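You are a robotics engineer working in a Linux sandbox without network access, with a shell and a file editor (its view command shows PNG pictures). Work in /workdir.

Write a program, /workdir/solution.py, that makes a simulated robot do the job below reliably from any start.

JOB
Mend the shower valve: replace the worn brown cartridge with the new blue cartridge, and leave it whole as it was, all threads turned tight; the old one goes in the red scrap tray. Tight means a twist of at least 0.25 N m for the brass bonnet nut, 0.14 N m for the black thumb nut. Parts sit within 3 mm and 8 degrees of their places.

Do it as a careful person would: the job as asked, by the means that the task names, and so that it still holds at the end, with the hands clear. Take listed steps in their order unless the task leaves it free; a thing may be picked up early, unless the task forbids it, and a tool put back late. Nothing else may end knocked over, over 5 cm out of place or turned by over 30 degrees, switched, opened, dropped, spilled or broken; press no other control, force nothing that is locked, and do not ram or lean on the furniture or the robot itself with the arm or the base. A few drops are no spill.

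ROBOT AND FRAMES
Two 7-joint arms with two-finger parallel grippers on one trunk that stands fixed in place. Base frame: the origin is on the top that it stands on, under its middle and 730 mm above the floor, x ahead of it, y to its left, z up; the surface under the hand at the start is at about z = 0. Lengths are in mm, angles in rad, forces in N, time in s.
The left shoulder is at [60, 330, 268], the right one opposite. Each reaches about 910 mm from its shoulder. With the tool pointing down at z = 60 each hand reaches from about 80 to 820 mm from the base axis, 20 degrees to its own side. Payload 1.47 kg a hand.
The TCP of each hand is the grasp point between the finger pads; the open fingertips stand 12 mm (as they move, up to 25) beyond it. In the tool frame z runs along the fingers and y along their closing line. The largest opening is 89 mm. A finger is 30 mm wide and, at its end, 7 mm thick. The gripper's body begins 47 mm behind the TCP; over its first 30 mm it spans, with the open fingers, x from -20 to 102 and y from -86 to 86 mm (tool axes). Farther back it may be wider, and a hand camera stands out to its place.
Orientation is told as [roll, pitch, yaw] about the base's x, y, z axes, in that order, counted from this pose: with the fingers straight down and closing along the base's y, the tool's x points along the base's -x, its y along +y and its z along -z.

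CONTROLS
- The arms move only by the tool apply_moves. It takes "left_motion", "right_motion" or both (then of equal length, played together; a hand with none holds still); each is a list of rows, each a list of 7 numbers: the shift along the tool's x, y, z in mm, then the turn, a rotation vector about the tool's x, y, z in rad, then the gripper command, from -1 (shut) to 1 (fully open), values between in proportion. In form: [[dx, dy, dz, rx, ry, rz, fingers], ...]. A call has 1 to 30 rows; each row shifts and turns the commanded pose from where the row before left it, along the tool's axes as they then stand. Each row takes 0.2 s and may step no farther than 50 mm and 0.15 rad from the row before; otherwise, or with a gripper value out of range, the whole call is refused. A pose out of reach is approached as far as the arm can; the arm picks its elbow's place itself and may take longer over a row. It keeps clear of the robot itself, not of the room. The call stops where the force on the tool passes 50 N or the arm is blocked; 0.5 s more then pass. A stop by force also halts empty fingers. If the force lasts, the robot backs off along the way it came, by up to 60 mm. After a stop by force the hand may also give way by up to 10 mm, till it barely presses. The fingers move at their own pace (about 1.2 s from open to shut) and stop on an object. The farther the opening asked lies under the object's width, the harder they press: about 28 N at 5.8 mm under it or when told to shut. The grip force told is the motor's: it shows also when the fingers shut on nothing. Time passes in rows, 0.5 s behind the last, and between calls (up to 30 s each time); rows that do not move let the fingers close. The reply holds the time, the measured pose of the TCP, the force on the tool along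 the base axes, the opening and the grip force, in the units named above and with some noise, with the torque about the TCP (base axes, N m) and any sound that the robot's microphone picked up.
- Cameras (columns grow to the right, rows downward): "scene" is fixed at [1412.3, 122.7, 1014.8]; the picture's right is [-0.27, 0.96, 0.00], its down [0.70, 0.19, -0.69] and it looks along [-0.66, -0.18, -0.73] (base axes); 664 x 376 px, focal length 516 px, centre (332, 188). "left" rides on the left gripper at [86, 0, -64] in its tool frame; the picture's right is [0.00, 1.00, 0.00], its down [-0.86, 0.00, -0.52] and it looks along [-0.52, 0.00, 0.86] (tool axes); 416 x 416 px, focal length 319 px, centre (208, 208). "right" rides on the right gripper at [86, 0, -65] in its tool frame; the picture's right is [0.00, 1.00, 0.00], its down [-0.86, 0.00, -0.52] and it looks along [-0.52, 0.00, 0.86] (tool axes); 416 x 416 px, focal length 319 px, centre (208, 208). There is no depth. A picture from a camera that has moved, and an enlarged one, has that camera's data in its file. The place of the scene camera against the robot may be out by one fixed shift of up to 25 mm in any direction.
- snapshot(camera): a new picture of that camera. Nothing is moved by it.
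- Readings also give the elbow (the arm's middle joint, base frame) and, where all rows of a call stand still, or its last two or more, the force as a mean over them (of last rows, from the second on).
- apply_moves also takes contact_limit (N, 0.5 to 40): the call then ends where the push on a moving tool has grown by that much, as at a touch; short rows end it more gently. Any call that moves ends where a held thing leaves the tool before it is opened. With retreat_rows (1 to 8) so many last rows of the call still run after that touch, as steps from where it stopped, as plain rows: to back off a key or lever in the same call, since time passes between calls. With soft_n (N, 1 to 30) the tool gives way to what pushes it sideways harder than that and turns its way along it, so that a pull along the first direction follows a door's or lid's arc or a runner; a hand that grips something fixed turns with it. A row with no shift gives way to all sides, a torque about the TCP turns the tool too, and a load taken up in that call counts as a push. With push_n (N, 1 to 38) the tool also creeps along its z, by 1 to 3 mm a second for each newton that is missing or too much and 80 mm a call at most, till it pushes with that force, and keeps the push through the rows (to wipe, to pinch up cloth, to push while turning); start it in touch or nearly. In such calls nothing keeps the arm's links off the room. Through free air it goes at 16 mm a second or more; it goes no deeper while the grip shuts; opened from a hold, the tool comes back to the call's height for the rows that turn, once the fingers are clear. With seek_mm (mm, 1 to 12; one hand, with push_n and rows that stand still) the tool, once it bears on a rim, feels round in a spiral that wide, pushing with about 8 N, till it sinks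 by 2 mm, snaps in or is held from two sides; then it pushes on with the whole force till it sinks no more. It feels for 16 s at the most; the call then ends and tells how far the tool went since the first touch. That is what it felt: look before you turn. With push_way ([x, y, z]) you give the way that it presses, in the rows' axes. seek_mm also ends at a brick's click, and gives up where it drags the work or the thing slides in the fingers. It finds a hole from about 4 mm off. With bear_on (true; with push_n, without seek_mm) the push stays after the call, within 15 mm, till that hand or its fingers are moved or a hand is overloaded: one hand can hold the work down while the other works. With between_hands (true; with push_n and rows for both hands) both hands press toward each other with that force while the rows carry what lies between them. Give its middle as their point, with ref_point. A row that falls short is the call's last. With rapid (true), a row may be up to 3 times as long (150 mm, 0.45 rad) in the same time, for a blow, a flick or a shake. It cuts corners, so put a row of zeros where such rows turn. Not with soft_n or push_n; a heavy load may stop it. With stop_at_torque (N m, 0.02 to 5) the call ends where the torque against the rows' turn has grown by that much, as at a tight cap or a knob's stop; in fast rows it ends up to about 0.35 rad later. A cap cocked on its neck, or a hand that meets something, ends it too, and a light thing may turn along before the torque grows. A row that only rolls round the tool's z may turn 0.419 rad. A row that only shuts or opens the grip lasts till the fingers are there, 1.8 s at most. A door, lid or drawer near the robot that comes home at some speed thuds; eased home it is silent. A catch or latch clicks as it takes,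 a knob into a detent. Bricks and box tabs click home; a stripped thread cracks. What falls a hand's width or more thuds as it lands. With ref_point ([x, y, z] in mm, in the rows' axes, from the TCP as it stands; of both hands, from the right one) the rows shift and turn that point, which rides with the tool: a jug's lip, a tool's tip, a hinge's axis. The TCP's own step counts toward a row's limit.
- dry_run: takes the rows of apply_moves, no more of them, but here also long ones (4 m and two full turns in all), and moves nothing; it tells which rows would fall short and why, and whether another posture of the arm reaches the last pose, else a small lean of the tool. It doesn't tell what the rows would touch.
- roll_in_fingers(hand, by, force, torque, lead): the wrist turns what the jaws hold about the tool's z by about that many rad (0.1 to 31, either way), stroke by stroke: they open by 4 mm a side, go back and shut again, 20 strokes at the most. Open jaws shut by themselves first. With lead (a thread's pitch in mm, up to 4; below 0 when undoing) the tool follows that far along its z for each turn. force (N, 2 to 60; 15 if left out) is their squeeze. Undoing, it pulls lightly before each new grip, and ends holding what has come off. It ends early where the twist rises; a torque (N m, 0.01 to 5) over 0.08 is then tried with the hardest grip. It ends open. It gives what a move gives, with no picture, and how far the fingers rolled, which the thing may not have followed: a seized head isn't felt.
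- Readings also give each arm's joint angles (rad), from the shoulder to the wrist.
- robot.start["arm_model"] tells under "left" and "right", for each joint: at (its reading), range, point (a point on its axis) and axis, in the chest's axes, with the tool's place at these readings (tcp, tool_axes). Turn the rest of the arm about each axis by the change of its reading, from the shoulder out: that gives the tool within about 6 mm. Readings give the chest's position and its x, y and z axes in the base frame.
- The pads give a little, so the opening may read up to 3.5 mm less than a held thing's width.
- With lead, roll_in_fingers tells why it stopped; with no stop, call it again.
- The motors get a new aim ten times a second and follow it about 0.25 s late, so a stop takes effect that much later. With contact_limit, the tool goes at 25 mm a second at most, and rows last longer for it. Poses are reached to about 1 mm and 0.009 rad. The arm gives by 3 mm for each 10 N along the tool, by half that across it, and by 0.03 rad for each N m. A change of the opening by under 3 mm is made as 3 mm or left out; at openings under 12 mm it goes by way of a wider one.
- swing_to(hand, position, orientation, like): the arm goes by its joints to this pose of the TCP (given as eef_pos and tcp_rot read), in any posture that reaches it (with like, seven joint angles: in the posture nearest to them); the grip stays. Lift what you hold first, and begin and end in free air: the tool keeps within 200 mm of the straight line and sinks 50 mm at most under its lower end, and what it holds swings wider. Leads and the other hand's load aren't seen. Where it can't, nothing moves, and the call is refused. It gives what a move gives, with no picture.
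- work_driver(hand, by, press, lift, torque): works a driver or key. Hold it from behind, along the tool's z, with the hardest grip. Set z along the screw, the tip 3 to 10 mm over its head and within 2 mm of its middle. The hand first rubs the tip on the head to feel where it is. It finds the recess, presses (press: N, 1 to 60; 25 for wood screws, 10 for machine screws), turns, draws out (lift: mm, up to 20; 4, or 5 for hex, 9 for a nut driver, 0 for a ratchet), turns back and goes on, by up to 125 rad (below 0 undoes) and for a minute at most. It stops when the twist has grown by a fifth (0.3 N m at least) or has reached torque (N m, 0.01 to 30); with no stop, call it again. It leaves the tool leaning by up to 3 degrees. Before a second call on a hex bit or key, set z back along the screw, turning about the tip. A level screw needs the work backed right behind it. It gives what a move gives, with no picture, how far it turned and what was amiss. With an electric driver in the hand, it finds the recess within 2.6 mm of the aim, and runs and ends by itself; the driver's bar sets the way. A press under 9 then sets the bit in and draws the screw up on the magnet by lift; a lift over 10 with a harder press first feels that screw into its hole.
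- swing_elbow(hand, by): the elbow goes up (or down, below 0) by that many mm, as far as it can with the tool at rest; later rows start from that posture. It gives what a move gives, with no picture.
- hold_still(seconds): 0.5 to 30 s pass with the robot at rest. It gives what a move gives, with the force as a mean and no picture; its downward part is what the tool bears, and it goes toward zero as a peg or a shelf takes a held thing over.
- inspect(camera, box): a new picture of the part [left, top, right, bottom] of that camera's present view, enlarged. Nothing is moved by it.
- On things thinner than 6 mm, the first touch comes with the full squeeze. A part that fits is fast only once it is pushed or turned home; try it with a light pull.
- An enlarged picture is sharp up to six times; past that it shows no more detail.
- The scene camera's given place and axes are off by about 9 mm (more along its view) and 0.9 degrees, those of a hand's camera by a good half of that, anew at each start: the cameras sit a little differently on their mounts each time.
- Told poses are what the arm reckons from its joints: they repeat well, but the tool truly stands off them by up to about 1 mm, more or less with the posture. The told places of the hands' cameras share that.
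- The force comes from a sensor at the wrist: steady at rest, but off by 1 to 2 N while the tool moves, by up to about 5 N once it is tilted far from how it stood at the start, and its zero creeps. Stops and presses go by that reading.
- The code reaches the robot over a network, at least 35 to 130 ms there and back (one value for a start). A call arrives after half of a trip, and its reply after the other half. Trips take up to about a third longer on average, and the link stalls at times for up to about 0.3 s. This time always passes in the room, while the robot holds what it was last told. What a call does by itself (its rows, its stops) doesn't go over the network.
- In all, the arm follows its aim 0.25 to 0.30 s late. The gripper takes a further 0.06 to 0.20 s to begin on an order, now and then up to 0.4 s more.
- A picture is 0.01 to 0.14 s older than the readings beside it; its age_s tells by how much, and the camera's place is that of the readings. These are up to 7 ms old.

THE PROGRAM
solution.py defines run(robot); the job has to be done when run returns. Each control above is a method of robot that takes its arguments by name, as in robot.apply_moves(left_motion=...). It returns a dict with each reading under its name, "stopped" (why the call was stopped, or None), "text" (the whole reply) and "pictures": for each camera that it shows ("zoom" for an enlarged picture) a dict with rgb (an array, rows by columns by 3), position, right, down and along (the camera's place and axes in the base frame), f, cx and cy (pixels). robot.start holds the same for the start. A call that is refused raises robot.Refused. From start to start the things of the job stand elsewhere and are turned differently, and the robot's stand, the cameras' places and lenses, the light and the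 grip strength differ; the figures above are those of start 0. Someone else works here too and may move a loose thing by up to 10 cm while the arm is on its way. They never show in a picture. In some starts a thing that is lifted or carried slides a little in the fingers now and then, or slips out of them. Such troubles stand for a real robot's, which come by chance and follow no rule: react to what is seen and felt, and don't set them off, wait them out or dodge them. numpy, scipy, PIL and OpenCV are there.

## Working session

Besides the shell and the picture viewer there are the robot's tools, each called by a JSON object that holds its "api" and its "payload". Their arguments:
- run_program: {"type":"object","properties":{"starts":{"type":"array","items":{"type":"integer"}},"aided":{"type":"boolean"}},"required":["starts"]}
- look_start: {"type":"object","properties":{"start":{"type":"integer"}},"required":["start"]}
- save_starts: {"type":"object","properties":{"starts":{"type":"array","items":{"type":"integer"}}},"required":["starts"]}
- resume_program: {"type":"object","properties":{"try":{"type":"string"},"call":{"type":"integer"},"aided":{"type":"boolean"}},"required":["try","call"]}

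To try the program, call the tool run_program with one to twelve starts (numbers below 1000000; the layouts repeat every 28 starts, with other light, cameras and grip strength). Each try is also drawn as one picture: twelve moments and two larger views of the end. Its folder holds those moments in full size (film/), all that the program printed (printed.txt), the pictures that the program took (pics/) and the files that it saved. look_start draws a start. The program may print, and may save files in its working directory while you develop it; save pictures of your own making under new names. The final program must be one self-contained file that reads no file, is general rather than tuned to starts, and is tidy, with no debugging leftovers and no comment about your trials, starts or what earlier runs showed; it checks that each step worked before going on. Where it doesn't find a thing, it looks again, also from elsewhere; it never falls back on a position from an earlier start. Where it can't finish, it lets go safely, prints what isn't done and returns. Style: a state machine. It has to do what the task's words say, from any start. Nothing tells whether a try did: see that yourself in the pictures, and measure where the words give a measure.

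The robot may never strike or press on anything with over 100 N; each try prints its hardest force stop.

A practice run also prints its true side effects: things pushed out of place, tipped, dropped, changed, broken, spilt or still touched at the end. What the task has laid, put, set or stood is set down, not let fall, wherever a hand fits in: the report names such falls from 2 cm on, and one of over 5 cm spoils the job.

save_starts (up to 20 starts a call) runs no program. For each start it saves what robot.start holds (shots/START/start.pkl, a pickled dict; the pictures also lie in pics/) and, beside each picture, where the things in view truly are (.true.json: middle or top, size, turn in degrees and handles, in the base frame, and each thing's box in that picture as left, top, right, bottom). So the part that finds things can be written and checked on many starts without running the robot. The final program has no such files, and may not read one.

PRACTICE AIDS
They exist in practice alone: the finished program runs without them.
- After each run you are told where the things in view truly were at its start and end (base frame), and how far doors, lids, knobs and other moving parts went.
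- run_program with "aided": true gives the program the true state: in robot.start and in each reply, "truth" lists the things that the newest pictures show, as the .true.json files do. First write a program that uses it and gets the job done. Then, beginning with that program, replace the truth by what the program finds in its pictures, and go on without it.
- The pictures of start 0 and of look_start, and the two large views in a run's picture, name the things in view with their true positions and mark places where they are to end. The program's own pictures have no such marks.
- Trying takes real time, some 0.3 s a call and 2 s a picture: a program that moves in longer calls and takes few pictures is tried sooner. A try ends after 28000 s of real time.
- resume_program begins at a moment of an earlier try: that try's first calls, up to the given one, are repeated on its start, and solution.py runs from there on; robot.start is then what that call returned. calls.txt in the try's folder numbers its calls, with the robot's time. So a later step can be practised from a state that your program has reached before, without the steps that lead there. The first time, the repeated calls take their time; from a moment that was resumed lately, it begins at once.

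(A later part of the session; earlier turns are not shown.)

```bash
cd /workdir && sed -n 288,300p runs/031_start64/calls.txt | cut -c1-300; head -3 runs/031_start64/calls.txt | cut -c1-200; cat src/25_things.py | sed -n 1,88p; grep -n -B6 -A1 "#321 t935" runs/025_start11/printed.txt | cut -c1-220
```

```text
288 875.5 s apply_moves
289 878.9 s apply_moves
290 879.7 s apply_moves
291 880.5 s apply_moves
292 882.0 s apply_moves
293 883.0 s apply_moves
294 883.9 s apply_moves
295 920.1 s roll_in_fingers
296 921.5 s apply_moves
297 922.4 s apply_moves
298 923.6 s apply_moves
299 927.0 s apply_moves
300 927.8 s apply_moves
1 4.2 s apply_moves
2 5.0 s apply_moves
3 9.6 s apply_moves
# ---------------------------------------------------------------- the things of the job

BOARD_TOP = 12.0
CARTRIDGE_SEAT = 59.5

STUD = turned_part((121, 135, 3, 3, 0), (135, 136, 3, 2, 0))
POST = turned_part((75, 118, 6, 6, 0)) + STUD
POSTS = POST.at(60, 0, 0) + POST.at(-60, 0, 0)
NECK = turned_part((50, 84, 23, 23, 15.5), (84, 99.5, 19, 19, 15.5), rims=[(99.5, 15.5)])
PIPES = Shape(boxes=[((-96, -11, 52), (-22, 11, 76)), ((22, -11, 52), (96, 11, 76))])
VALVE = slab(100, 65, BOARD_TOP, 50) + NECK + PIPES + POSTS

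BARREL = turned_part((1.5, 49.5, 14, 14, 0), rims=[(10.5, 14), (28, 14)])
STEM = turned_part((49.5, 91.5, 5, 5, 0), (91.5, 95, 5, 4, 0))
CARTRIDGE = BARREL + STEM + Shape(walls=[(0, 0, 0, 1.5, 12.5, 14, 0)])
BONNET = Shape(walls=[(0, 0, 0, 22, 25, 25, 19.3), (0, 0, 21.5, 26, 25, 25, 7.25)],
               rims=[(0, 0, z, r) for z, r in ((0, 25), (0, 20.2), (21.5, 8.2), (26, 25), (26, 7.25))])
PLATE = (slab(80, 55, 0, 3) + turned_part((3, 17, 20, 20, 8.6), rims=[(17, 8.6)])
         + Shape(rims=[(60, 0, 3, 4), (-60, 0, 3, 4)]))
NUT = turned_part((0, 4, 8, 8, 3.25), (4, 14, 12.5, 12.5, 3.25), rims=[(14, 3.25), (0, 3.25)])
KNOB = turned_part((0, 6.1, 15.8, 22, 0), (6.1, 28, 22, 22, 0), (28, 33.2, 22, 16.7, 0),
                   rims=[(33.4, 8), (0, 6.1)])

BOARD = slab(420, 170, 0, BOARD_TOP).at(0, -50, 0)       # in the valve's frame
TRAY_FLOOR = 4.0
TRAY = Shape(boxes=[((-65, -50, 0), (65, 50, TRAY_FLOOR)),
                    ((-65, -50, 0), (-60, 50, 30)), ((60, -50, 0), (65, 50, 30)),
                    ((-65, -50, 0), (65, -45, 30)), ((-65, 45, 0), (65, 50, 30))],
             lines=rectangle(65, 50, 30) + rectangle(60, 45, 30))
SHEET = slab(210, 148.5, -2, 0).at(0, 148.5, 0)          # from the middle of its lower edge
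BEHIND_SHEET = Shape(boxes=[((-210, 0, -40), (210, 297, 0))])


class Thing:
    """Something on the bench. `paints` pairs each colour with the piece that shows it."""

    def __init__(self, name, shape, paints=(), solid=None):
        self.name, self.shape, self.paints = name, shape, paints
        self.solid = solid or shape
        self.pose = None

    @property
    def place(self):
        return self.pose(self.shape.middle)


class Thread:
    """A thread's pitch, how far a part travels along it, and the torque to tighten it with."""

    def __init__(self, pitch, travel, twist):
        self.pitch, self.travel, self.twist = pitch, travel, twist
        self.angle = 2 * np.pi * travel / pitch

    def advance(self, angle):
        return self.pitch * angle / (2 * np.pi)


class Part(Thing):
    """A part of the valve, with its own z along its axis and its origin at its foot.

    seat:    where its foot is on the valve
    grip:    the TCP's height over its foot when it is held along its axis
    waists:  (height, width) of the places where it can be pinched; the first goes with `grip`
    guide:   the piece of the valve that it slips over or into, in the valve's frame
    """

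    def __init__(self, name, shape, paints, seat, grip, waists, guide, thread=None):
        super().__init__(name, shape, paints)
        self.seat, self.grip, self.waists, self.guide, self.thread = vec(*seat), grip, waists, guide, thread
        self.width = waists[0][1]
        self.height = shape.corners[:, 2].max()
        self.mouth = guide.corners[:, 2].max()
        self.round = not shape.boxes
        self.skin = shape.skin(8)
        foot = shape.corners[shape.corners[:, 2] == 0]
        self.steady = np.arctan2(foot[:, 1].max(), self.height / 2) / 2     # a tilt that it rights itself from
        self.seated = True


def cartridge(name, paints):
    return Part(name, CARTRIDGE, paints, (0, 0, CARTRIDGE_SEAT), 77.5, [(72, 10), (28, 28)], NECK)


def thumb_nut(x):
    return Part("black thumb nut", NUT, [("black", NUT)], (x, 0, 121), 31, [(9, 25), (7, 25)], STUD.at(x, 0, 0),
                Thread(1.0, 6.0, 0.23))


353-  aim_at_guide brass bonnet nut -> P[ 525.   -106.04   88.  ] tilt0.0@0 yaw45.1 cpu0.1
354-    #316 t889 apply3 [524.0, -105.1, 197.3] [0.011, 0.002, 2.358] F [-0.2, -0.5, -0.3] gap 49.2 j7 1.152
355-    #317 t890 apply1 [523.4, -105.6, 196.7] [0.011, 0.002, 2.358] F [-0.3, -0.6, -0.8] gap 49.2 j7 1.152
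356-    #318 t894 apply19c [522.9, -105.5, 127.8] [0.012, 0.002, 2.358] F [0.0, 0.0, 1.1] gap 49.2 j7 1.094 r19: TOUCH
357-    #319 t895 apply1 [522.8, -105.5, 127.7] [0.012, 0.002, 2.358] F [-0.2, -0.4, 0.6] gap 57.8 j7 1.094
358-    #320 t896 apply1 [525.3, -106.1, 126.5] [0.0, -0.003, 2.358] F [-0.3, -0.5, 0.2] gap 57.8 j7 1.079
359:    #321 t935 roll_0 [524.7, -100.0, 137.9] [0.024, -0.011, -0.269] F [-0.1, -0.4, 0.3] gap 73.9 j7 3.063 the right forearm leant on something, up to 50 N stopped: the arm was blocked (forearm on something outside) f
360-    #322 t936 apply1 [525.3, -99.5, 141.1] [0.031, -0.014, -0.269] F [-0.3, -0.2, 0.3] gap 58.1 j7 3.063 the right forearm leant on something, up to 33 N
```

```bash
cd /workdir && sed -n 196,250p runs/031_start75/printed.txt | cut -c1-220; cat src/60_look.py
```

```text
    #187 t712 apply1 [567.4, 117.1, 62.0] [-0.012, 1.108, -0.916] F [-0.5, 0.4, -0.1] gap 24.9 J -0.0 1.6 1.3 0.9 -0.2 1.3 -1.7 E -77/-19
    #188 t714 apply5 [595.5, 81.8, 84.8] [-0.011, 1.107, -0.916] F [-0.3, 0.5, -0.5] gap 24.9 J 0.0 1.6 1.3 0.7 -0.2 1.5 -1.7 E -49/-16
== check_tray [worn cartridge] call 188 t714 wall1814
    #189 t719 apply22 [424.5, -48.7, 390.3] [0.007, 0.002, -2.484] F [-0.7, 0.4, 0.0] gap 24.9 J -0.7 -0.2 1.3 1.6 0.2 1.6 -0.1 E 42/291
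    #190 t721 swing0 [424.8, -49.1, 390.7] [-0.004, -0.002, -2.485] F [-0.4, 0.0, -0.3] gap 24.9 J 0.5 -0.0 0.1 1.6 0.0 1.6 -0.0 E 1/295
    #191 t725 apply15 [584.2, 48.5, 276.4] [-0.002, 0.004, 1.829] F [-0.5, 0.5, -0.3] gap 24.9 J 0.7 0.7 -0.2 0.9 0.1 1.5 1.9 E 10/195
    tray share 0.52
  fit_tray [560.46 150.7   27.  ] -> False cpu0.1
    #193 t732 apply30 [518.8, 102.4, 336.2] [0.002, -0.005, -0.298] F [-0.7, 0.3, -0.3] gap 24.9 J 0.5 0.7 0.5 0.8 -0.3 1.7 -2.0 E -25/193
    #194 t733 apply2 [513.8, 105.8, 340.3] [-0.005, -0.007, -0.019] F [-1.1, 0.0, -0.3] gap 24.9 J 0.5 0.7 0.5 0.8 -0.4 1.7 -2.2 E -26/191
    #196 t736 apply12 [514.1, 105.6, 340.4] [0.009, -0.005, -1.595] F [-0.3, 0.1, -0.2] gap 24.9 J 0.6 0.7 0.3 0.8 -0.2 1.7 -0.7 E -15/195
    #198 t739 apply12 [515.0, 105.7, 340.3] [0.003, 0.002, 3.117] F [-0.7, 0.2, -0.1] gap 24.9 J 0.7 0.7 0.1 0.7 -0.0 1.7 0.8 E -3/193
    #200 t742 apply12 [514.2, 105.2, 341.7] [-0.005, 0.0, 1.55] F [-0.7, 0.1, 0.3] gap 24.9 J 0.8 0.7 -0.2 0.8 0.1 1.7 2.3 E 8/196
    #201 t743 apply1 [514.2, 106.6, 338.8] [-0.003, 0.002, 1.551] F [-0.4, 0.4, -0.6] gap 24.9 J 0.8 0.7 -0.2 0.8 0.1 1.7 2.3 E 9/195
    tray share 0.55
  fit_tray [567.51 149.39  30.  ] -> True cpu0.3
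    #203 t745 apply3 [584.7, 52.9, 274.7] [0.003, 0.0, 1.831] F [-0.4, 0.1, -0.5] gap 24.9 J 0.7 0.7 -0.1 0.9 0.1 1.5 1.9 E 9/189
    #204 t746 apply1 [585.4, 51.0, 275.7] [0.002, 0.002, 1.819] F [-0.6, 0.2, -0.4] gap 24.9 J 0.7 0.7 -0.1 0.9 0.1 1.5 1.9 E 8/191
    tray share 0.51
  fit_tray [561.26 153.46  27.  ] -> False cpu0.1
    #206 t752 apply30 [518.1, 104.0, 336.0] [0.0, -0.002, -0.299] F [-0.4, 0.3, -0.3] gap 24.9 J 0.5 0.7 0.5 0.8 -0.3 1.7 -2.0 E -25/190
    #207 t754 apply2 [513.9, 107.1, 339.6] [-0.002, 0.0, -0.019] F [-0.7, 0.3, -0.7] gap 24.9 J 0.5 0.7 0.5 0.7 -0.4 1.7 -2.2 E -25/188
    #209 t757 apply12 [513.5, 107.0, 340.3] [0.0, -0.002, -1.593] F [-0.2, 0.5, -0.5] gap 24.9 J 0.6 0.7 0.3 0.7 -0.2 1.7 -0.7 E -15/191
    #211 t760 apply12 [513.8, 107.3, 339.3] [0.002, -0.002, 3.121] F [-0.6, 0.0, -0.2] gap 24.9 J 0.7 0.7 0.1 0.7 -0.1 1.7 0.8 E -3/193
    #213 t763 apply12 [514.3, 107.1, 340.0] [0.002, 0.0, 1.545] F [-0.2, 0.2, -0.4] gap 24.9 J 0.8 0.7 -0.1 0.7 0.1 1.7 2.3 E 7/192
    tray share 0.55
  fit_tray [566.55 150.25  30.  ] -> True cpu0.3
check_tray, worn cartridge: the tray is not to be made out
== back_off [worn cartridge] call 214 t763 wall1890
    #215 t764 apply1 [514.2, 107.1, 340.0] [0.002, 0.0, 1.548] F [-0.2, 0.3, -0.3] gap 32.8 J 0.8 0.7 -0.1 0.7 0.1 1.7 2.3 E 7/192
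    #216 t766 apply11c [513.2, 106.0, 363.7] [-0.007, -0.002, 1.548] F [-0.3, 0.3, -0.4] gap 32.8 J 0.8 0.8 -0.1 0.4 0.1 1.9 2.3 E 1/157 right hand out of reach, approached as far as the arm can: row 8 (row 8: the arm is
== pick_up [worn cartridge] call 216 t766 wall1895
    #217 t769 apply3 [583.7, 52.9, 275.7] [0.001, 0.0, 1.825] F [-0.6, 0.2, -0.4] gap 32.8 J 0.6 0.7 0.0 0.9 -0.0 1.5 2.0 E -2/192
    tray share 0.52
  fit_tray [560.78 153.48  27.  ] -> False cpu0.1
    #219 t775 apply30 [517.0, 104.8, 336.0] [0.003, 0.001, -0.292] F [-0.6, 0.5, -0.7] gap 32.8 J 0.5 0.7 0.6 0.8 -0.4 1.7 -1.9 E -32/189
    #220 t777 apply2 [513.1, 108.3, 340.3] [0.0, 0.0, -0.016] F [0.0, -0.1, -0.1] gap 32.8 J 0.5 0.8 0.7 0.7 -0.4 1.8 -2.2 E -30/185
    #222 t780 apply12 [512.7, 108.3, 339.2] [-0.004, 0.0, -1.586] F [-0.3, 0.2, -0.6] gap 32.8 J 0.6 0.7 0.4 0.7 -0.3 1.7 -0.7 E -19/190
    #224 t784 apply12 [512.8, 107.0, 340.4] [-0.004, -0.002, 3.128] F [-0.8, 0.3, -0.2] gap 32.8 J 0.7 0.7 0.2 0.8 -0.1 1.7 0.8 E -9/195
    #226 t787 apply12 [513.3, 107.5, 339.7] [0.0, 0.0, 1.551] F [-0.6, 0.1, -0.3] gap 32.8 J 0.8 0.7 -0.1 0.8 0.0 1.7 2.3 E 3/195
    tray share 0.53
  fit_tray [566.21 151.01  30.  ] -> True cpu0.3
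    #228 t788 apply3 [581.3, 47.8, 275.9] [0.003, 0.0, 1.835] F [0.0, 0.2, -0.5] gap 32.8 J 0.6 0.7 0.0 1.0 -0.0 1.5 1.9 E -3/198
    tray share 0.51
  fit_tray [557.93 149.46  27.  ] -> True cpu0.1
  tray_is_filled -> True cpu0.8
== pick_up [new cartridge] call 229 t788 wall1931
    #230 t790 apply6 [391.5, 138.3, 193.1] [0.002, 0.0, 2.348] F [-0.8, 0.2, -0.8] gap 32.8 J 0.8 0.4 0.2 1.6 -0.1 1.1 1.8 E -17/253
    fit (v36) (P[369.64 164.22  12.8 ] tilt0.0@-47 yaw50.4 0.79)
  confirm new cartridge -> True cpu0.1
  first_hold new cartridge -> Hold([369.64 164.22  90.3 ] lean[ 0. -0.  0.] side-15 w10 o25 c0.42) cpu0.0
    #233 t792 apply1 [391.6, 138.5, 193.0] [0.004, -0.003, 2.353] F [-0.7, 0.4, -0.8] gap 24.9 J 0.8 0.4 0.2 1.6 -0.1 1.1 1.8 E -16/252
    #234 t793 apply6 [368.7, 163.9, 145.9] [-0.002, -0.005, 2.873] F [-0.6, 0.0, -0.4] gap 24.9 J 0.8 0.5 0.3 1.7 -0.1 1.0 1.4 E -28/239
    #235 t797 apply14c [369.0, 164.1, 91.0] [-0.002, -0.005, 2.873] F [-0.4, 0.1, -0.3] gap 24.9 J 0.8 0.5 0.3 1.7 -0.2 0.9 1.4 E -30/225
    #236 t798 apply1 [369.0, 164.0, 90.7] [-0.002, -0.005, 2.873] F [-0.5, 0.2, -0.3] gap 10.1 J 0.8 0.5 0.3 1.7 -0.2 0.9 1.4 E -30/225
# ---------------------------------------------------------------- moving about and finding things

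class Scout:
    """The working arm as it moves clear of the things and finds them with its camera."""

    MOST_TWIST = 1.0                    # of the upper arm about itself

    def __init__(self, robot, bench):
        self.arm, self.bench = Arm(robot, "right"), bench
        self.eye = Eye(robot.start["pictures"]["right"], self.arm.pose)
        self.front = 0.0                # the bearing from the valve away from the leaflet
        self.load = None                # the part in the fingers, and its pose in the tool

    # ---- moving

    def is_free(self, tool):
        gap = max(self.arm.gap, self.arm.opening)
        if self.load and self.bench.over_floor((tool * self.load[1])(self.load[0].skin)).min() < 15:
            return False
        return self.bench.room(tool, gap, self.load) > 18 and self.bench.headroom(tool, gap) > 12

    def drawn_in(self, tool):
        """The pose, brought toward the shoulder if it lies too far out."""
        inward = -heading(self.arm.azimuth(tool.p))
        nearer = (tool.shifted(inward * distance) for distance in range(0, 150, 10))
        return next(filter(self.arm.reaches, nearer), tool)

    def route(self, goal):
        """Up, across and down to the goal, no higher than is needed to pass clear of everything."""
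        start, roll = self.arm.aim, self.arm.roll_to(goal)
        for height in np.arange(min(start.p[2], goal.p[2]), 440, 15):
            up, over = [self.drawn_in(end.raised_to(height)) if height > end.p[2] else end for end in (start, goal)]
            path = line(up, over, 25 if self.load else 45, roll)
            if all(map(self.is_free, [up] + path[::-1])):
                break
        if up is not start:
            path = line(start, up, 25) + [up] + path
        if over is not goal:
            path = path + [over] + line(over, goal, 25)
        return path

    def straighten(self):
        """Brings the elbow back to the top, lest it wander so far aside that it meets the leaflet."""
        arm = self.arm
        azimuth = arm.azimuth(arm.aim.p)
        rest = Pose(flat(arm.shoulder) + 460 * heading(azimuth) + 390 * Z, hand_axes(azimuth))
        arm.fly(self.route(rest))
        arm.swing_to(rest, like=[azimuth, 0.0, 0.0, 1.6, 0.0, 1.6, 0.0])

    def travel(self, goal):
        if abs(self.arm.joints[2]) > self.MOST_TWIST and not self.load:
            self.straighten()
        self.arm.fly(self.route(goal))

    # ---- taking pictures

    def view(self, point=None, half=None, past_load=True):
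        """A picture from where the hand is, enlarged to show `half` mm round the point."""
        arm, eye, box = self.arm, self.eye, None
        if half is not None:
            local = (arm.pose * eye.mount).local(point)
            size = max(35.0, half * eye.f / local[2])
            if size < 0.85 * eye.centre.min():
                middle = np.clip(eye.centre + eye.f * local[:2] / local[2], size, 2 * eye.centre - size)
                box = [int(round(edge)) for edge in (*(middle - size), *(middle + size))]
        load = (self.load[0].shape, arm.pose * self.load[1]) if self.load and past_load else None
        return View(arm.picture(box), eye, arm.pose, arm.gap, load)

    def viewpoint(self, point, distance, side, size):
        """A tool pose with the camera that far from the point and a clear sight of it, or None."""
        sight = vec(-np.sin(9 * DEGREE), 0, np.cos(9 * DEGREE)) if self.load else self.eye.mount.axis
        outward = heading(self.arm.azimuth(point) - np.pi / 2)
        ways = [(turn, lean) for turn in wrap(around(12)) for lean in np.arange(0, 61, 15) * DEGREE]
        for turn, lean in sorted(ways, key=lambda way: abs(way[0]) + 2.5 * way[1]):
            R = rot(outward * lean) @ hand_axes(side + turn)
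            tool = Pose(point - R @ (self.eye.mount.p + distance * sight), R)
            camera = tool(self.eye.mount.p)
            if (self.arm.reaches(tool, 15) and camera[2] - point[2] > 0.55 * distance and self.is_free(tool)
                    and self.bench.in_sight(camera, point, size)):
                return tool
        return None

    def go_to_see(self, point, distance, side=None, size=30.0):
        tool = self.viewpoint(point, distance, self.front if side is None else side, size)
        if tool is None:
            raise Setback("there is no place to look from")
        self.travel(tool)

    def look(self, point, distance, half=None, side=None, size=30.0):
        self.go_to_see(point, distance, side, size)
        return self.view(point, half)

    def overview(self, point, height, roll):
        """A picture from high over the point, with the camera turned so far from outward."""
        azimuth, shoulder = self.arm.azimuth(point), flat(self.arm.shoulder)
        place = shoulder + heading(azimuth) * np.clip(norm(flat(point) - shoulder), 360, 650)
        self.travel(self.drawn_in(Pose(place + Z * height, hand_axes(azimuth + roll))))
        return self.view()

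    # ---- the first look round

    def spot_valve(self, view):
        """The whole valve's pose, or None: dark nuts on a colourless plate with wood all round it."""
        rims = rectangle(1, 1, 0)
        frame = np.vstack([np.linspace(a, b, 5, endpoint=False) for a, b in rims])
        on_plate, off_plate = frame * (72, 45, 0) + 121 * Z, frame * (92, 67, 0) + 121 * Z
        nuts, knob = vec((60, 7, 135), (-60, 7, 135), (60, -7, 135), (-60, -7, 135)), frame * (10, 10, 0) + 172 * Z
        starts = []
        for pixel, area in view.blobs("dark"):
            point = view.at_height(pixel, 133)
            if 100 < area / view.scale(point) ** 2 < 1100 and norm(point - self.arm.shoulder) < 850:
                starts += [Pose(flat(point) + 60 * heading(yaw), rot(Z * yaw)) for yaw in around(36)]

        def likeness(pose):
            return sum(view.sample(view.colour(name), view.pixel(pose(points))).mean() * weight
                       for name, points, weight in (("grey", on_plate, 1), ("grey", off_plate, -1),
                                                    ("dark", nuts, 0.7), ("white", knob, 0.3)))

        pose, agreed = best_fit(self.bench.face, sorted(starts, key=likeness, reverse=True)[:8], [view],
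                                SLIDE_AND_TURN, 8, 0.6)
        return pose if agreed > 0.35 and likeness(pose) > 1 else None

    def learn_wood(self, views):
        ring = self.bench.valve.pose([r * heading(a) + Z * BOARD_TOP for r in (140, 180) for a in around(30)])
        colours = np.vstack([view.sample(view.rgb, view.pixel(ring[view.shows(ring)])) for view in views])
        warmth = np.log((colours[:, 0] + 6) / (colours[:, 2] + 6))
        wood = colours[(warmth > 0.35) & (warmth < 0.9)]
        if len(wood) > 10:
            self.eye.wood = np.median(wood, axis=0)
        for view in views:
            view.kept.clear()

    def spot_board(self, valve, views):
        """The board's pose. It lies square to the valve, one way round or the other."""
        ways_round = [valve * Pose((0, 0, 0), rot(Z * turn)) for turn in (0, np.pi)]
        fits = [best_fit(BOARD, map(start.shifted, shifts(50, 25)), views, SLIDE, 14, 0.45) for start in ways_round]
        pose, agreed = max(fits, key=lambda found: found[1])
        if agreed < 0.3:
            raise Setback("the board is not to be made out")
        return pose

    def spot_leaflet(self, board, views):
        """The leaflet stands behind the valve and leans away from it."""
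        bench, leaflet = self.bench, self.bench.leaflet
        paint = Paintwork(leaflet, bench.valve.place, views, [(bench.assembly(), bench.valve.pose)])
        starts = [board * Pose((0, 0, 0), rot(Z * yaw)) * Pose((0, away, 5), rot(X * 60 * DEGREE))
                  for yaw in (-0.5, -0.25, 0, 0.25, 0.5) for away in (90, 130, 170, 210, 260)]
        likeliest = sorted(starts, key=paint.score, reverse=True)[:4]
        stood = (paint.climb(start, SLIDE_AND_TURN, 20) for start in likeliest)
        guesses = (guess for pose in stood for guess in (pose, paint.climb(pose, WAYS, 20)))
        pose, agreed = best_fit(SHEET, guesses, views, WAYS, 25, 0.85)
        if agreed < 0.45:
            raise Setback("the leaflet is not to be seen")
        leaflet.pose = pose

    def survey(self, attempt):
        """Finds the valve, the board and the leaflet, and learns how the camera truly sits."""
        bench, arm, face = self.bench, self.arm, self.bench.face
        self.eye.mount = self.eye.told_mount
        stands = [(400, 37), (540, 30), (440, 55), (400, 0), (400, -40)]
        for radius, angle in stands[attempt % len(stands):] + stands[:attempt % len(stands)]:
            views = [self.overview(arm.shoulder + radius * heading(angle * DEGREE), 400, 135 * DEGREE)]
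            pose = self.spot_valve(views[0])
            if pose is not None:
                break
        else:
            raise Setback("the valve is not to be seen")
        views += [self.overview(pose.p, 370, roll * DEGREE) for roll in (135, 45, -45, -135)]
        pose = fit_mount(face, pose, views, self.eye, 16)
        if agreement(face, pose, views) < 0.4:
            raise Setback("what looked like the valve is not")
        bench.put_valve(pose)
        near = [self.look(pose((0, 0, 130)), distance, None, arm.azimuth(pose.p) + roll * DEGREE, 60)
                for roll, distance in ((-75, 175), (15, 190), (105, 175))]
        pose = fit_mount(face, pose, views + near, self.eye, 5)
        if agreement(face, pose, near) < 0.45:
            raise Setback("the pictures of the valve disagree")
        bench.put_valve(pose)
        self.learn_wood(views)
        board = self.spot_board(pose, views[1:])
        bench.put_valve(Pose(pose.p, board.R))
        self.spot_leaflet(board, views)
        self.front, bench.board.pose = bearing(-board.R[:, 1]), board
        self.search_tray(pose.p, views)
        self.search(bench.new, pose.p, views)
        bench.map_bare_wood(views)

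    # ---- finding things

    def surroundings(self, first, views=None):
        """Places with four pictures from high over each, beginning with the place given."""
        if views:
            yield first, views
        for centre in [first] + [self.bench.valve.pose((x, -50, 0)) for x in (0, 280, -280)]:
            yield centre, [self.overview(centre, 340, roll * DEGREE) for roll in (135, 45, -45, -135)]

    def fit_tray(self, point, views):
        tray = self.bench.tray
        paint = Paintwork(tray, point, views)
        starts = [Pose(flat(point) + Z * BOARD_TOP, rot(Z * yaw)) for yaw in around(8)[:4]]
        pose = max((paint.climb(start, SLIDE_AND_TURN, 8) for start in starts), key=paint.score)
        pose = fit(TRAY, pose, views, SLIDE_AND_TURN, 4)
        if paint.share(pose) < 0.2 or agreement(TRAY, pose, views) < 0.3:
            return False
        tray.pose = pose
        return True

    def search_tray(self, last, views=None):
        for _, views in self.surroundings(last, views):
            patches = [(view.at_height(pixel, 30), area, view) for view in views for pixel, area in view.blobs("red")]
            sizes = [(area / view.scale(point) ** 2, point) for point, area, view in patches
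                     if norm(point - self.bench.valve.place) < 600]
            for size, point in sorted(sizes, key=lambda item: -item[0])[:4]:
                if size > 2000 and self.fit_tray(point, views):
                    return
        raise Setback("the tray is not to be seen")

    def locate_tray(self):
        """Finds the tray anew. Gives the picture that shows it."""
        tray = self.bench.tray
        for _ in range(2):
            view = self.look(tray.place, 360, 130, size=90)
            if self.fit_tray(tray.place, [view]):
                return view
            self.search_tray(tray.place)
        raise Setback("the tray is not to be made out")

    def tray_is_under_hand(self):
        tray = self.bench.tray
        return Paintwork(tray, tray.place, [self.view()]).share(tray.pose) > 0.35

    def tray_is_filled(self):
        """Whether something of the cartridge's size hides the red inside of the tray."""
        view, tray = self.locate_tray(), self.bench.tray
        inside = (view.silhouette(slab(58, 43, 29, 30), tray.pose) > 0) & ~view.behind_hand
        return (view.colour("red")[inside] < 0.5).sum() / view.scale(tray.place) ** 2 > 700

    def examine(self, part, point, reach):
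        """Looks closely at a place from three sides. Gives the part's pose if it is there."""
        radius, views = part.shape.radius, []
        first = np.sign(self.arm.roll_of(self.arm.aim)) or 1
        for roll in (first * 110 * DEGREE, 0, -first * 110 * DEGREE):
            tool = self.viewpoint(point, 175 + radius, self.arm.azimuth(point) + roll, radius)
            if tool is not None:
                self.travel(tool)
                views.append(self.view(point, radius + reach + 5))
        return Guesser(self.bench, part, views).recognise(point, reach) if len(views) > 1 else None

    def search(self, part, last, views=None):
        part.pose, ruled_out = None, []
        for centre, views in self.surroundings(last, views):
            places = Guesser(self.bench, part, views).places(centre, 390)
            for place in [p for p in places if sum(norm(p - other) < 15 for other in ruled_out) < 2][:3]:
                part.pose = self.examine(part, place, 10 + part.shape.radius / 2)
                if part.pose is not None:
                    return
                ruled_out.append(place)
        raise Setback("it is not to be seen")

    def confirm(self, part):
        """Looks at the part where it is thought to be. Tells whether it is there."""
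        shape, pose, radius = part.shape, part.pose, part.shape.radius
        view = self.look(part.place, 175 + radius, 18 + radius, size=radius)
        ways = SLIDE if part.round else SLIDE_AND_TURN
        paint = Paintwork(part, part.place, [view], self.bench.painted(part.paints[0][0], [part]))
        pose, agreed = best_fit(shape, [pose, paint.climb(pose, ways, 3)], [view], ways, 3)
        if agreed < 0.45 or paint.share(pose) < -0.2:
            return False
        part.pose = pose
        return True

    def locate(self, part, last):
        """Finds the part: where it was left, next to that, or anywhere round its last known pose."""
        if part.pose is not None:
            last = part.pose
            if part.pose.tilt < 0.02 and self.confirm(part):
                return
            part.pose = self.examine(part, part.place, 15 + part.shape.radius / 2)
        if part.pose is None:
            self.search(part, last(part.shape.middle))
        if part.pose.R[:, 0] @ last.R[:, 0] < 0:        # it looks the same both ways round
            part.pose = part.pose * Pose((0, 0, 0), rot(Z * np.pi))

    def locate_valve(self):
        """Sees where the valve stands as the arm reckons from close by. Gives the last picture of it."""
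        bench = self.bench
        for turn in (0, 60 * DEGREE, -60 * DEGREE):
            view = self.look(bench.valve.pose((0, 0, 115)), 225, 100, self.front + turn, 70)
            pose, agreed = best_fit(bench.assembly(), [bench.valve.pose], [view], SLIDE, 4)
            if agreed > 0.35:
                bench.put_valve(pose)
                break
        return view
```

```bash
cd /workdir && cat tools/dev.py; cat tools/build.sh; grep -n "tray share" -B2 -A1 runs/031_start75/printed.txt | cut -c1-160 | head -40; ls runs/031_start75/*.pkl | wc -l
```

```text
import glob,pickle,sys,time
_src=''.join(open(f).read() for f in sorted(glob.glob('/workdir/src/*.py')))
open('/tmp/sol_dev.py','w').write(_src)
exec(compile(_src,'/tmp/sol_dev.py','exec'))
np.set_printoptions(precision=2,suppress=True,linewidth=200)
class _E: pass
def load(run,i,eye=None):
    d=glob.glob(f'/workdir/runs/{run}')[0]
    q=pickle.load(open(f'{d}/v{i:03d}.pkl','rb')); q['rgb']=cv2.imread(f'{d}/v{i:03d}.png')[:,:,::-1]
    if eye is None:
        eye=Eye.__new__(Eye); eye.mount=Pose(*q['mount']); eye.wood=q['wood']; eye.f=319; eye.centre=vec(208,208)
    b=Bench()
    for t,p in zip([b.board,b.valve,b.leaflet,b.tray,*b.parts],q['poses']): t.pose=p and Pose(*p)
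    for p,s in zip(b.parts,q['seated']): p.seated=s
    tool=Pose(*q['tool']); ld=q['load'] and (b.parts[q['load'][0]],Pose(*q['load'][1]))
    v=View(q,eye,tool,q['gap'],(ld[0].shape,tool*ld[1]) if ld and q['past'] else None)
    v.bench=b; v.truth=q['truth']; v.held=ld; v.front=q['front']; v.idx=i
    return v
class _Arm(Arm):
    def __init__(s,v): s.shoulder=vec(60,-330,268); s.aim=s.pose=v.tool; s.gap=s.opening=v.gap; s.joints=[0]*7
    def could_follow(s,p): return True
def fitter(v):
    f=Fitter.__new__(Fitter); f.arm=_Arm(v); f.bench=v.bench; f.eye=v.eye; f.front=v.front; f.load=v.held; f.failed=[]; f.spots=[]; return f
def fmt(x): return f'P{x.p} tilt{np.degrees(x.tilt):.1f}@{np.degrees(bearing(x.axis)):.0f} yaw{np.degrees(bearing(x.R[:,0])):.1f}' if x is not None else 'None'
def bgr(view): return np.ascontiguousarray(view.rgb[:,:,::-1]).clip(0,255).astype(np.uint8)
def draw(view,items,k=1,hand=False):
    im=cv2.resize(bgr(view),None,fx=k,fy=k,interpolation=cv2.INTER_CUBIC)
    if hand:
        c,_=cv2.findContours(cv2.resize(view.silhouette(fingers(view.gap),view.tool),None,fx=k,fy=k),cv2.RETR_LIST,cv2.CHAIN_APPROX_NONE); cv2.drawContours(im,c,-1,(0,0,255),1)
    for sh,po in items:
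        _,px,_=view.edges_of(sh,po)
        for u in px[::2]: cv2.circle(im,tuple(int(round(16*((x+.5)*k-.5))) for x in u),12,(0,255,0),-1,cv2.LINE_AA,4)
    return im
def crop(view,items,P,half,size=400):
    c=view.pixel(P); r=half*view.scale(P); k=size/(2*r)
    M=np.array([[k,0,size/2-k*c[0]],[0,k,size/2-k*c[1]]])
    im=cv2.warpAffine(bgr(view),M,(size,size),flags=cv2.INTER_CUBIC)
    for sh,po in items:
        _,px,_=view.edges_of(sh,po)
        for u in px[::max(1,int(2.5/k))]: cv2.circle(im,tuple(int(round(16*x)) for x in M@[*u,1]),14,(0,255,0),-1,cv2.LINE_AA,4)
    return im
def sheet(ims,cols,f='/workdir/out/b.png'):
    ims=list(ims)
    while len(ims)%cols: ims.append(np.zeros_like(ims[0]))
    cv2.imwrite(f,np.vstack([np.hstack(ims[i:i+cols]) for i in range(0,len(ims),cols)]))
#!/bin/bash
# build.sh [dev] [extra python]
cd /workdir
if [ "$1" = dev ]; then cat src/*.py tools/hook.py > solution.py; echo "$2" >> solution.py; else cat src/*.py > solution.py; fi
python -c "exec(compile(open('solution.py').read(),'solution.py','exec'))" && wc -l solution.py
26-    fit (v1 v2 v3 v4) (P[421.17  -3.77   0.  ] tilt0.0@0 yaw-135.3 0.30)
27-    fit (v0 v1 v2 v3) (P[263.45 154.84   4.83] tilt60.4@-45 yaw45.3 0.97)
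28:    tray share 0.72
29-  fit_tray [566.62 147.08  30.  ] -> True cpu0.3
--
184-== scrap [worn cartridge] call 179 t696 wall1776
185-    #180 t700 apply10 [488.5, 117.6, 311.7] [-0.262, 0.005, 2.351] F [-0.7, 0.0, -0.5] gap 10.1 J 0.3 0.3 0.6 1.5 -0.2 1.1 1.7 E -40/263
186:    tray share 0.85
187-  fit_tray [561.28 152.92  27.  ] -> True cpu0.1
--
192-    #184 t708 apply30 [568.4, 117.1, 99.4] [-0.01, 1.106, -0.914] F [-0.7, 0.5, -1.1] gap 10.1 J -0.1 1.5 1.3 0.9 -0.2 1.4 -1.7 E -83/-2
193-    #185 t711 apply13c [567.3, 117.2, 62.0] [-0.012, 1.108, -0.916] F [-0.5, 0.5, -0.3] gap 10.1 J -0.0 1.6 1.3 0.9 -0.2 1.3 -1.7 E -77/-19 r11: TOUCH
194:    tray share 0.77
195-  tray_is_under_hand -> True cpu0.0
--
200-    #190 t721 swing0 [424.8, -49.1, 390.7] [-0.004, -0.002, -2.485] F [-0.4, 0.0, -0.3] gap 24.9 J 0.5 -0.0 0.1 1.6 0.0 1.6 -0.0 E 1/295
201-    #191 t725 apply15 [584.2, 48.5, 276.4] [-0.002, 0.004, 1.829] F [-0.5, 0.5, -0.3] gap 24.9 J 0.7 0.7 -0.2 0.9 0.1 1.5 1.9 E 10/195
202:    tray share 0.52
203-  fit_tray [560.46 150.7   27.  ] -> False cpu0.1
--
208-    #200 t742 apply12 [514.2, 105.2, 341.7] [-0.005, 0.0, 1.55] F [-0.7, 0.1, 0.3] gap 24.9 J 0.8 0.7 -0.2 0.8 0.1 1.7 2.3 E 8/196
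209-    #201 t743 apply1 [514.2, 106.6, 338.8] [-0.003, 0.002, 1.551] F [-0.4, 0.4, -0.6] gap 24.9 J 0.8 0.7 -0.2 0.8 0.1 1.7 2.3 E 9/195
210:    tray share 0.55
211-  fit_tray [567.51 149.39  30.  ] -> True cpu0.3
212-    #203 t745 apply3 [584.7, 52.9, 274.7] [0.003, 0.0, 1.831] F [-0.4, 0.1, -0.5] gap 24.9 J 0.7 0.7 -0.1 0.9 0.1 1.5 1.9 E 9/189
213-    #204 t746 apply1 [585.4, 51.0, 275.7] [0.002, 0.002, 1.819] F [-0.6, 0.2, -0.4] gap 24.9 J 0.7 0.7 -0.1 0.9 0.1 1.5 1.9 E 8/191
214:    tray share 0.51
215-  fit_tray [561.26 153.46  27.  ] -> False cpu0.1
--
219-    #211 t760 apply12 [513.8, 107.3, 339.3] [0.002, -0.002, 3.121] F [-0.6, 0.0, -0.2] gap 24.9 J 0.7 0.7 0.1 0.7 -0.1 1.7 0.8 E -3/193
220-    #213 t763 apply12 [514.3, 107.1, 340.0] [0.002, 0.0, 1.545] F [-0.2, 0.2, -0.4] gap 24.9 J 0.8 0.7 -0.1 0.7 0.1 1.7 2.3 E 7/192
221:    tray share 0.55
222-  fit_tray [566.55 150.25  30.  ] -> True cpu0.3
--
227-== pick_up [worn cartridge] call 216 t766 wall1895
228-    #217 t769 apply3 [583.7, 52.9, 275.7] [0.001, 0.0, 1.825] F [-0.6, 0.2, -0.4] gap 32.8 J 0.6 0.7 0.0 0.9 -0.0 1.5 2.0 E -2/192
229:    tray share 0.52
230-  fit_tray [560.78 153.48  27.  ] -> False cpu0.1
--
234-    #224 t784 apply12 [512.8, 107.0, 340.4] [-0.004, -0.002, 3.128] F [-0.8, 0.3, -0.2] gap 32.8 J 0.7 0.7 0.2 0.8 -0.1 1.7 0.8 E -9/195
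66
```

```bash
cd /workdir && cat src/30_view.py
```

```text
# ---------------------------------------------------------------- pictures

def ramp(values, off, on):
    return np.clip((values - off) / (on - off), 0, 1)


# How surely a pixel has each colour, from how much warmer, greener and lighter it is than the board.
COLOURS = {
    "blue": lambda warm, green, light: ramp(warm, -0.68, -1.02),
    "red": lambda warm, green, light: ramp(green, -0.2, -0.35),
    "brass": lambda warm, green, light: ramp(warm, 0.12, 0.3) * ramp(green, 0.05, 0.14),
    "brown": lambda warm, green, light: ((0.4 * ramp(warm, -0.6, -0.3) + 0.6 * ramp(warm, 0.04, 0.12))
                                         * ramp(green, -0.3, -0.2)),
    "grey": lambda warm, green, light: ramp(warm, -0.12, -0.28) * ramp(warm, -1.0, -0.8),
    "black": lambda warm, green, light: ramp(warm, -0.1, -0.25) * ramp(warm, -1.0, -0.8) * ramp(light, 0.0, -0.25),
    "pale": lambda warm, green, light: ramp(warm, -0.12, -0.28) * ramp(warm, -1.0, -0.8) * ramp(light, -0.8, -0.4),
    "white": lambda warm, green, light: ramp(warm, -0.12, -0.28) * ramp(light, 0.1, 0.4),
    "paper": lambda warm, green, light: 0.25 + 0.75 * ramp(warm, -0.08, -0.22) * ramp(light, -0.3, 0.0),
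    "wood": lambda warm, green, light: ramp(np.abs(warm), 0.2, 0.1) * ramp(np.abs(green), 0.12, 0.06),
}


class Eye:
    """What has been learnt about the hand camera: its true seat, and how the board looks to it."""

    def __init__(self, picture, tool):
        axes = np.array([picture[k] for k in ("right", "down", "along")], float).T
        self.mount = self.told_mount = tool.inverse() * Pose(picture["position"], rot(rotvec(axes)))
        self.f, self.centre = picture["f"], vec(picture["cx"], picture["cy"])
        self.wood = vec(135, 105, 72)


class View:
    """One picture of the hand camera. `load` is the shape and pose of what the fingers held."""

    def __init__(self, picture, eye, tool, gap, load=None):
        self.rgb = np.asarray(picture["rgb"], np.float32)
        self.f, self.centre = picture["f"], vec(picture["cx"], picture["cy"]) - 0.5
        self.eye, self.tool, self.gap, self.load = eye, tool, round(gap), load
        self.kept = {}

    def keep(self, key, make):
        if key not in self.kept:
            self.kept[key] = make()

    def halved(self):
        view = copy.copy(self)
        view.rgb, view.f, view.centre, view.kept = cv2.pyrDown(self.rgb), self.f / 2, self.centre / 2, {}
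        return view

    def shrunk(self, point, scale):
        """The view with no less than that many pixels per mm at the point, if it has more."""
        if self.scale(point) < 2 * scale or len(self.rgb) < 100:
            return self
        return self.keep("halved", self.halved).shrunk(point, scale)

    @property
    def camera(self):
        return self.tool * self.eye.mount

    def pixel(self, points, camera=None):
        q = (camera or self.camera).local(points)
        return self.centre + self.f * q[..., :2] / np.maximum(q[..., 2:], 10.0)

    def ray(self, pixel):
        return unit(self.camera.R @ vec(*(pixel - self.centre) / self.f, 1))

    def at_height(self, pixel, z):
        ray, eye = self.ray(pixel), self.camera.p
        return eye + ray * (z - eye[2]) / min(ray[2], -1e-3)

    def scale(self, point):
        """Pixels per mm at that point."""
        return self.f / max(norm(point - self.camera.p), 10.0)

    def silhouette(self, shape, pose):
        mask = np.zeros(self.rgb.shape[:2], np.uint8)
        camera = self.camera
        for hull in shape.hulls:
            corners = np.round(8 * self.pixel(pose(hull), camera)).astype(np.int32)
            cv2.fillConvexPoly(mask, cv2.convexHull(corners), 1, shift=3)
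        return mask

    def shadow_of(self, solids, grown=2):
        """The pixels that these shapes cover, and a few more round them."""
        mask = np.zeros(self.rgb.shape[:2], np.uint8)
        for shape, pose in solids:
            mask |= self.silhouette(shape, pose)
        return cv2.dilate(mask, np.ones((2 * grown + 1, 2 * grown + 1), np.uint8)) > 0

    @property
    def behind_load(self):
        return self.keep("load", lambda: self.shadow_of([self.load] if self.load else []))

    @property
    def behind_hand(self):
        return self.keep("hand", lambda: self.shadow_of([(fingers(self.gap), self.tool)]) | self.behind_load)

    def shows(self, points):
        """Which points are in the picture, and behind neither the fingers nor their load."""
        pixels = np.round(self.pixel(points)).astype(int)
        inside = np.clip(pixels, 2, np.array(self.rgb.shape[1::-1]) - 3)
        seen = (pixels == inside).all(1) & ~self.behind_load[inside[:, 1], inside[:, 0]]
        doubtful = seen & self.behind_hand[inside[:, 1], inside[:, 0]]
        eye, points = self.tool.local(self.camera.p), self.tool.local(points[doubtful])
        near = eye + (points - eye) * np.minimum(1, 150 / np.linalg.norm(points - eye, axis=1))[:, None]
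        seen[doubtful] = ~fingers(self.gap).hides(near, eye, 0.8)
        return seen

    def colour(self, name):
        """How surely each pixel has that colour. "dark" is much darker than what lies round it."""
        def make():
            r, g, b = np.log((cv2.GaussianBlur(self.rgb, (0, 0), 0.7) + 6) / (self.eye.wood + 6)).transpose(2, 0, 1)
            light = ((r + g + b) / 3).astype(np.float32)
            if name == "dark":
                return ramp(cv2.morphologyEx(light, cv2.MORPH_BLACKHAT, np.ones((41, 41), np.uint8)), 0.35, 0.75)
            return COLOURS[name](r - b, g - (r + b) / 2, light).astype(np.float32)
        return self.keep(name, make)

    def blobs(self, name):
        """The middles and areas of the patches of that colour."""
        mask = (self.colour(name) > 0.5) & ~self.behind_hand
        mask = cv2.morphologyEx(mask.astype(np.uint8), cv2.MORPH_OPEN, np.ones((3, 3), np.uint8))
        _, _, stats, middles = cv2.connectedComponentsWithStats(mask)
        return list(zip(middles[1:], stats[1:, cv2.CC_STAT_AREA]))

    @staticmethod
    def sample(image, pixels):
        grid = np.ascontiguousarray(pixels.reshape(-1, 2), np.float32)
        count = len(grid)
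        grid = np.vstack([grid, np.zeros((256 - count % 256, 2), np.float32)]).reshape(-1, 256, 2)
        values = cv2.remap(image, grid, None, cv2.INTER_LINEAR, borderMode=cv2.BORDER_REPLICATE)
        return values.reshape(grid.size // 2, -1)[:count].reshape(pixels.shape[:-1] + image.shape[2:])

    @property
    def tones(self):
        return self.keep("tones", lambda: cv2.GaussianBlur(16 * np.sqrt(self.rgb + 4), (0, 0), 0.8))

    def ridges(self):
        """For eight directions, how surely an edge faces that way at or next to each pixel."""
        dx, dy = (cv2.Sobel(self.tones, -1, *order) / 8 for order in ((1, 0), (0, 1)))
        whole = (dx ** 2 + dy ** 2).mean(-1) + 1e-6
        squares = [((dx * np.cos(a) + dy * np.sin(a)) ** 2).mean(-1) for a in around(16)[:8]]
        return np.array([cv2.dilate((s / whole) ** 3 * s / (s + 16), np.ones((3, 3), np.uint8)) for s in squares])

    def edges_of(self, shape, pose):
        """The shape's edge points in sight (own frame), their pixels and the edges' normals."""
        points, ways = shape.outline(pose.local(self.camera.p), 3 / self.scale(pose(shape.middle)))
        seen = self.shows(pose(points))
        points, ways = points[seen], ways[seen]
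        pixels = self.pixel(pose(points))
        along = unit(self.pixel(pose(points + 0.1 * ways)) - pixels)
        return points, pixels, along[:, ::-1] * (1, -1)


# ---------------------------------------------------------------- fitting shapes to pictures

WAYS = np.eye(6)                        # a fit may shift along x, y, z and turn about them
SLIDE, RISE = WAYS[:2], WAYS[2:3]
SLIDE_AND_TURN, SHIFT_AND_TURN = WAYS[[0, 1, 5]], WAYS[[0, 1, 2, 5]]


class Edges:
    """Where a picture shows a shape's edges, looked for within `reach` mm of where they should be."""

    def __init__(self, view, shape, pose, reach):
        place = pose(shape.middle)
        self.view = view = view.shrunk(place, 3 / reach)
        self.window = window = max(2.0, reach * view.scale(place))
        self.points, pixels, self.normals = view.edges_of(shape, pose)
        offsets = 0.5 * np.arange(-round(2 * window) - 2, round(2 * window) + 3)
        across = pixels[:, None] + offsets[:, None] * self.normals[:, None]
        along = self.normals[:, None, ::-1] * (1, -1)
        profile = sum(view.sample(view.tones, across + k * along) for k in (-1, 0, 1)) / 3
        slope = np.sqrt(((profile[:, 2:] - profile[:, :-2]) ** 2).mean(-1))
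        left, middle, right, offsets = slope[:, :-2], slope[:, 1:-1], slope[:, 2:], offsets[2:-2]
        merit = np.sqrt(middle) * ((middle >= left) & (middle >= right)) / (1 + (offsets / window) ** 2)
        row, best = np.arange(len(pixels)), merit.argmax(1)
        a, b, c = left[row, best], middle[row, best], right[row, best]
        self.offsets = offsets[best] + 0.25 * np.clip((a - c) / np.minimum(a - 2 * b + c, -1e-6), -1, 1)
        self.found = (self.normals * pixels).sum(1) + self.offsets
        self.clear = np.where(merit[row, best] > 0, b ** 2 / (b ** 2 + 9), 0)

    def misses(self, pose, camera=None):
        pixels = self.view.pixel(pose(self.points), camera)
        return self.clear * ((self.normals * pixels).sum(1) - self.found) / self.window


def narrowing(reach, least=0.4):
    return np.geomspace(reach, least, 2 + int(np.log(reach / least) / 0.55))


def solve(misses, count):
    return least_squares(misses, np.zeros(count), loss="cauchy", f_scale=0.25, max_nfev=12).x


def fit(shape, pose, views, ways=SLIDE, reach=4.0):
    """Moves the pose in the given ways till the shape's edges lie on those in the pictures."""
    ways = ways / vec(1, 1, 1, *[shape.radius] * 3)
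    for window in narrowing(reach):
        edges = [Edges(view, shape, pose, window) for view in views]

        def misses(x):
            moved = pose.nudged(x @ ways, shape.middle)
            return np.concatenate([e.misses(moved) for e in edges] + [0.1 * x / window])

        pose = pose.nudged(solve(misses, len(ways)) @ ways, shape.middle)
    return pose


def fit_mount(shape, pose, views, eye, reach):
    """Fits the shape's place on its level and the camera's true seat to several pictures."""
    steps = vec(1, 1, 0.01, 1, 1, 1, 0.005, 0.005, 0.005)
    for window in narrowing(reach):
        edges = [Edges(view, shape, pose, window) for view in views]

        def unpack(x):
            return pose.nudged((x * steps)[:3] @ SLIDE_AND_TURN), eye.mount.nudged((x * steps)[3:])

        def misses(x):
            moved, mount = unpack(x)
            return np.concatenate([e.misses(moved, e.view.tool * mount) for e in edges] + [0.1 * x / window])

        pose, eye.mount = unpack(solve(misses, 9))
    return pose


def agreement(shape, pose, views, reach=1.6):
    """The share of the shape's edges that the pictures show where the pose puts them."""
    edges = [Edges(view, shape, pose, reach) for view in views]
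    good = sum((e.clear / (1 + (e.offsets / max(1.0, 0.35 * e.window)) ** 4)).sum() for e in edges)
    return good / max(20, sum(len(e.points) for e in edges))


def best_fit(shape, starts, views, ways, reach, enough=0.75):
    """The best of the fits from several starting poses, and its agreement."""
    best = (None, -1.0)
    for start in starts:
        pose = fit(shape, start, views, ways, reach)
        best = max(best, (pose, agreement(shape, pose, views)), key=lambda found: found[1])
        if best[1] > enough:
            break
    return best


class Paintwork:
    """Scores poses of a thing by how its pieces cover their colours in some pictures."""

    def __init__(self, thing, place, views, known=()):
        self.shape, self.maps = thing.shape, []
        for view in views:
            view = view.shrunk(place, 18 / thing.shape.radius)
            in_sight = ~view.behind_hand & ~view.shadow_of(known, 0)
            for name, piece in thing.paints:
                self.maps.append((view, piece, ((2 * view.colour(name) - 1) * in_sight).astype(np.float32),
                                  in_sight.astype(np.uint8)))

    def score(self, pose):
        return sum(float(worth[view.silhouette(piece, pose) > 0].sum()) for view, piece, worth, _ in self.maps)

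    def share(self, pose):
        """From -1, where the thing's outline holds none of its colours, to 1."""
        area = sum(int((view.silhouette(piece, pose) & in_sight).sum()) for view, piece, _, in_sight in self.maps)
        return self.score(pose) / max(area, 20)

    def climb(self, pose, ways, step):
        """The best pose that ever shorter steps lead to."""
        ways = ways / vec(1, 1, 1, *[self.shape.radius] * 3)
        best = self.score(pose)
        for _ in range(60):
            before = best
            for way in np.vstack([ways, -ways]):
                trial = pose.nudged(way * step, self.shape.middle)
                score = self.score(trial)
                if score > best:
                    best, pose = score, trial
            if best == before:
                step /= 2
                if step < self.shape.radius / 60:
                    break
        return pose
```

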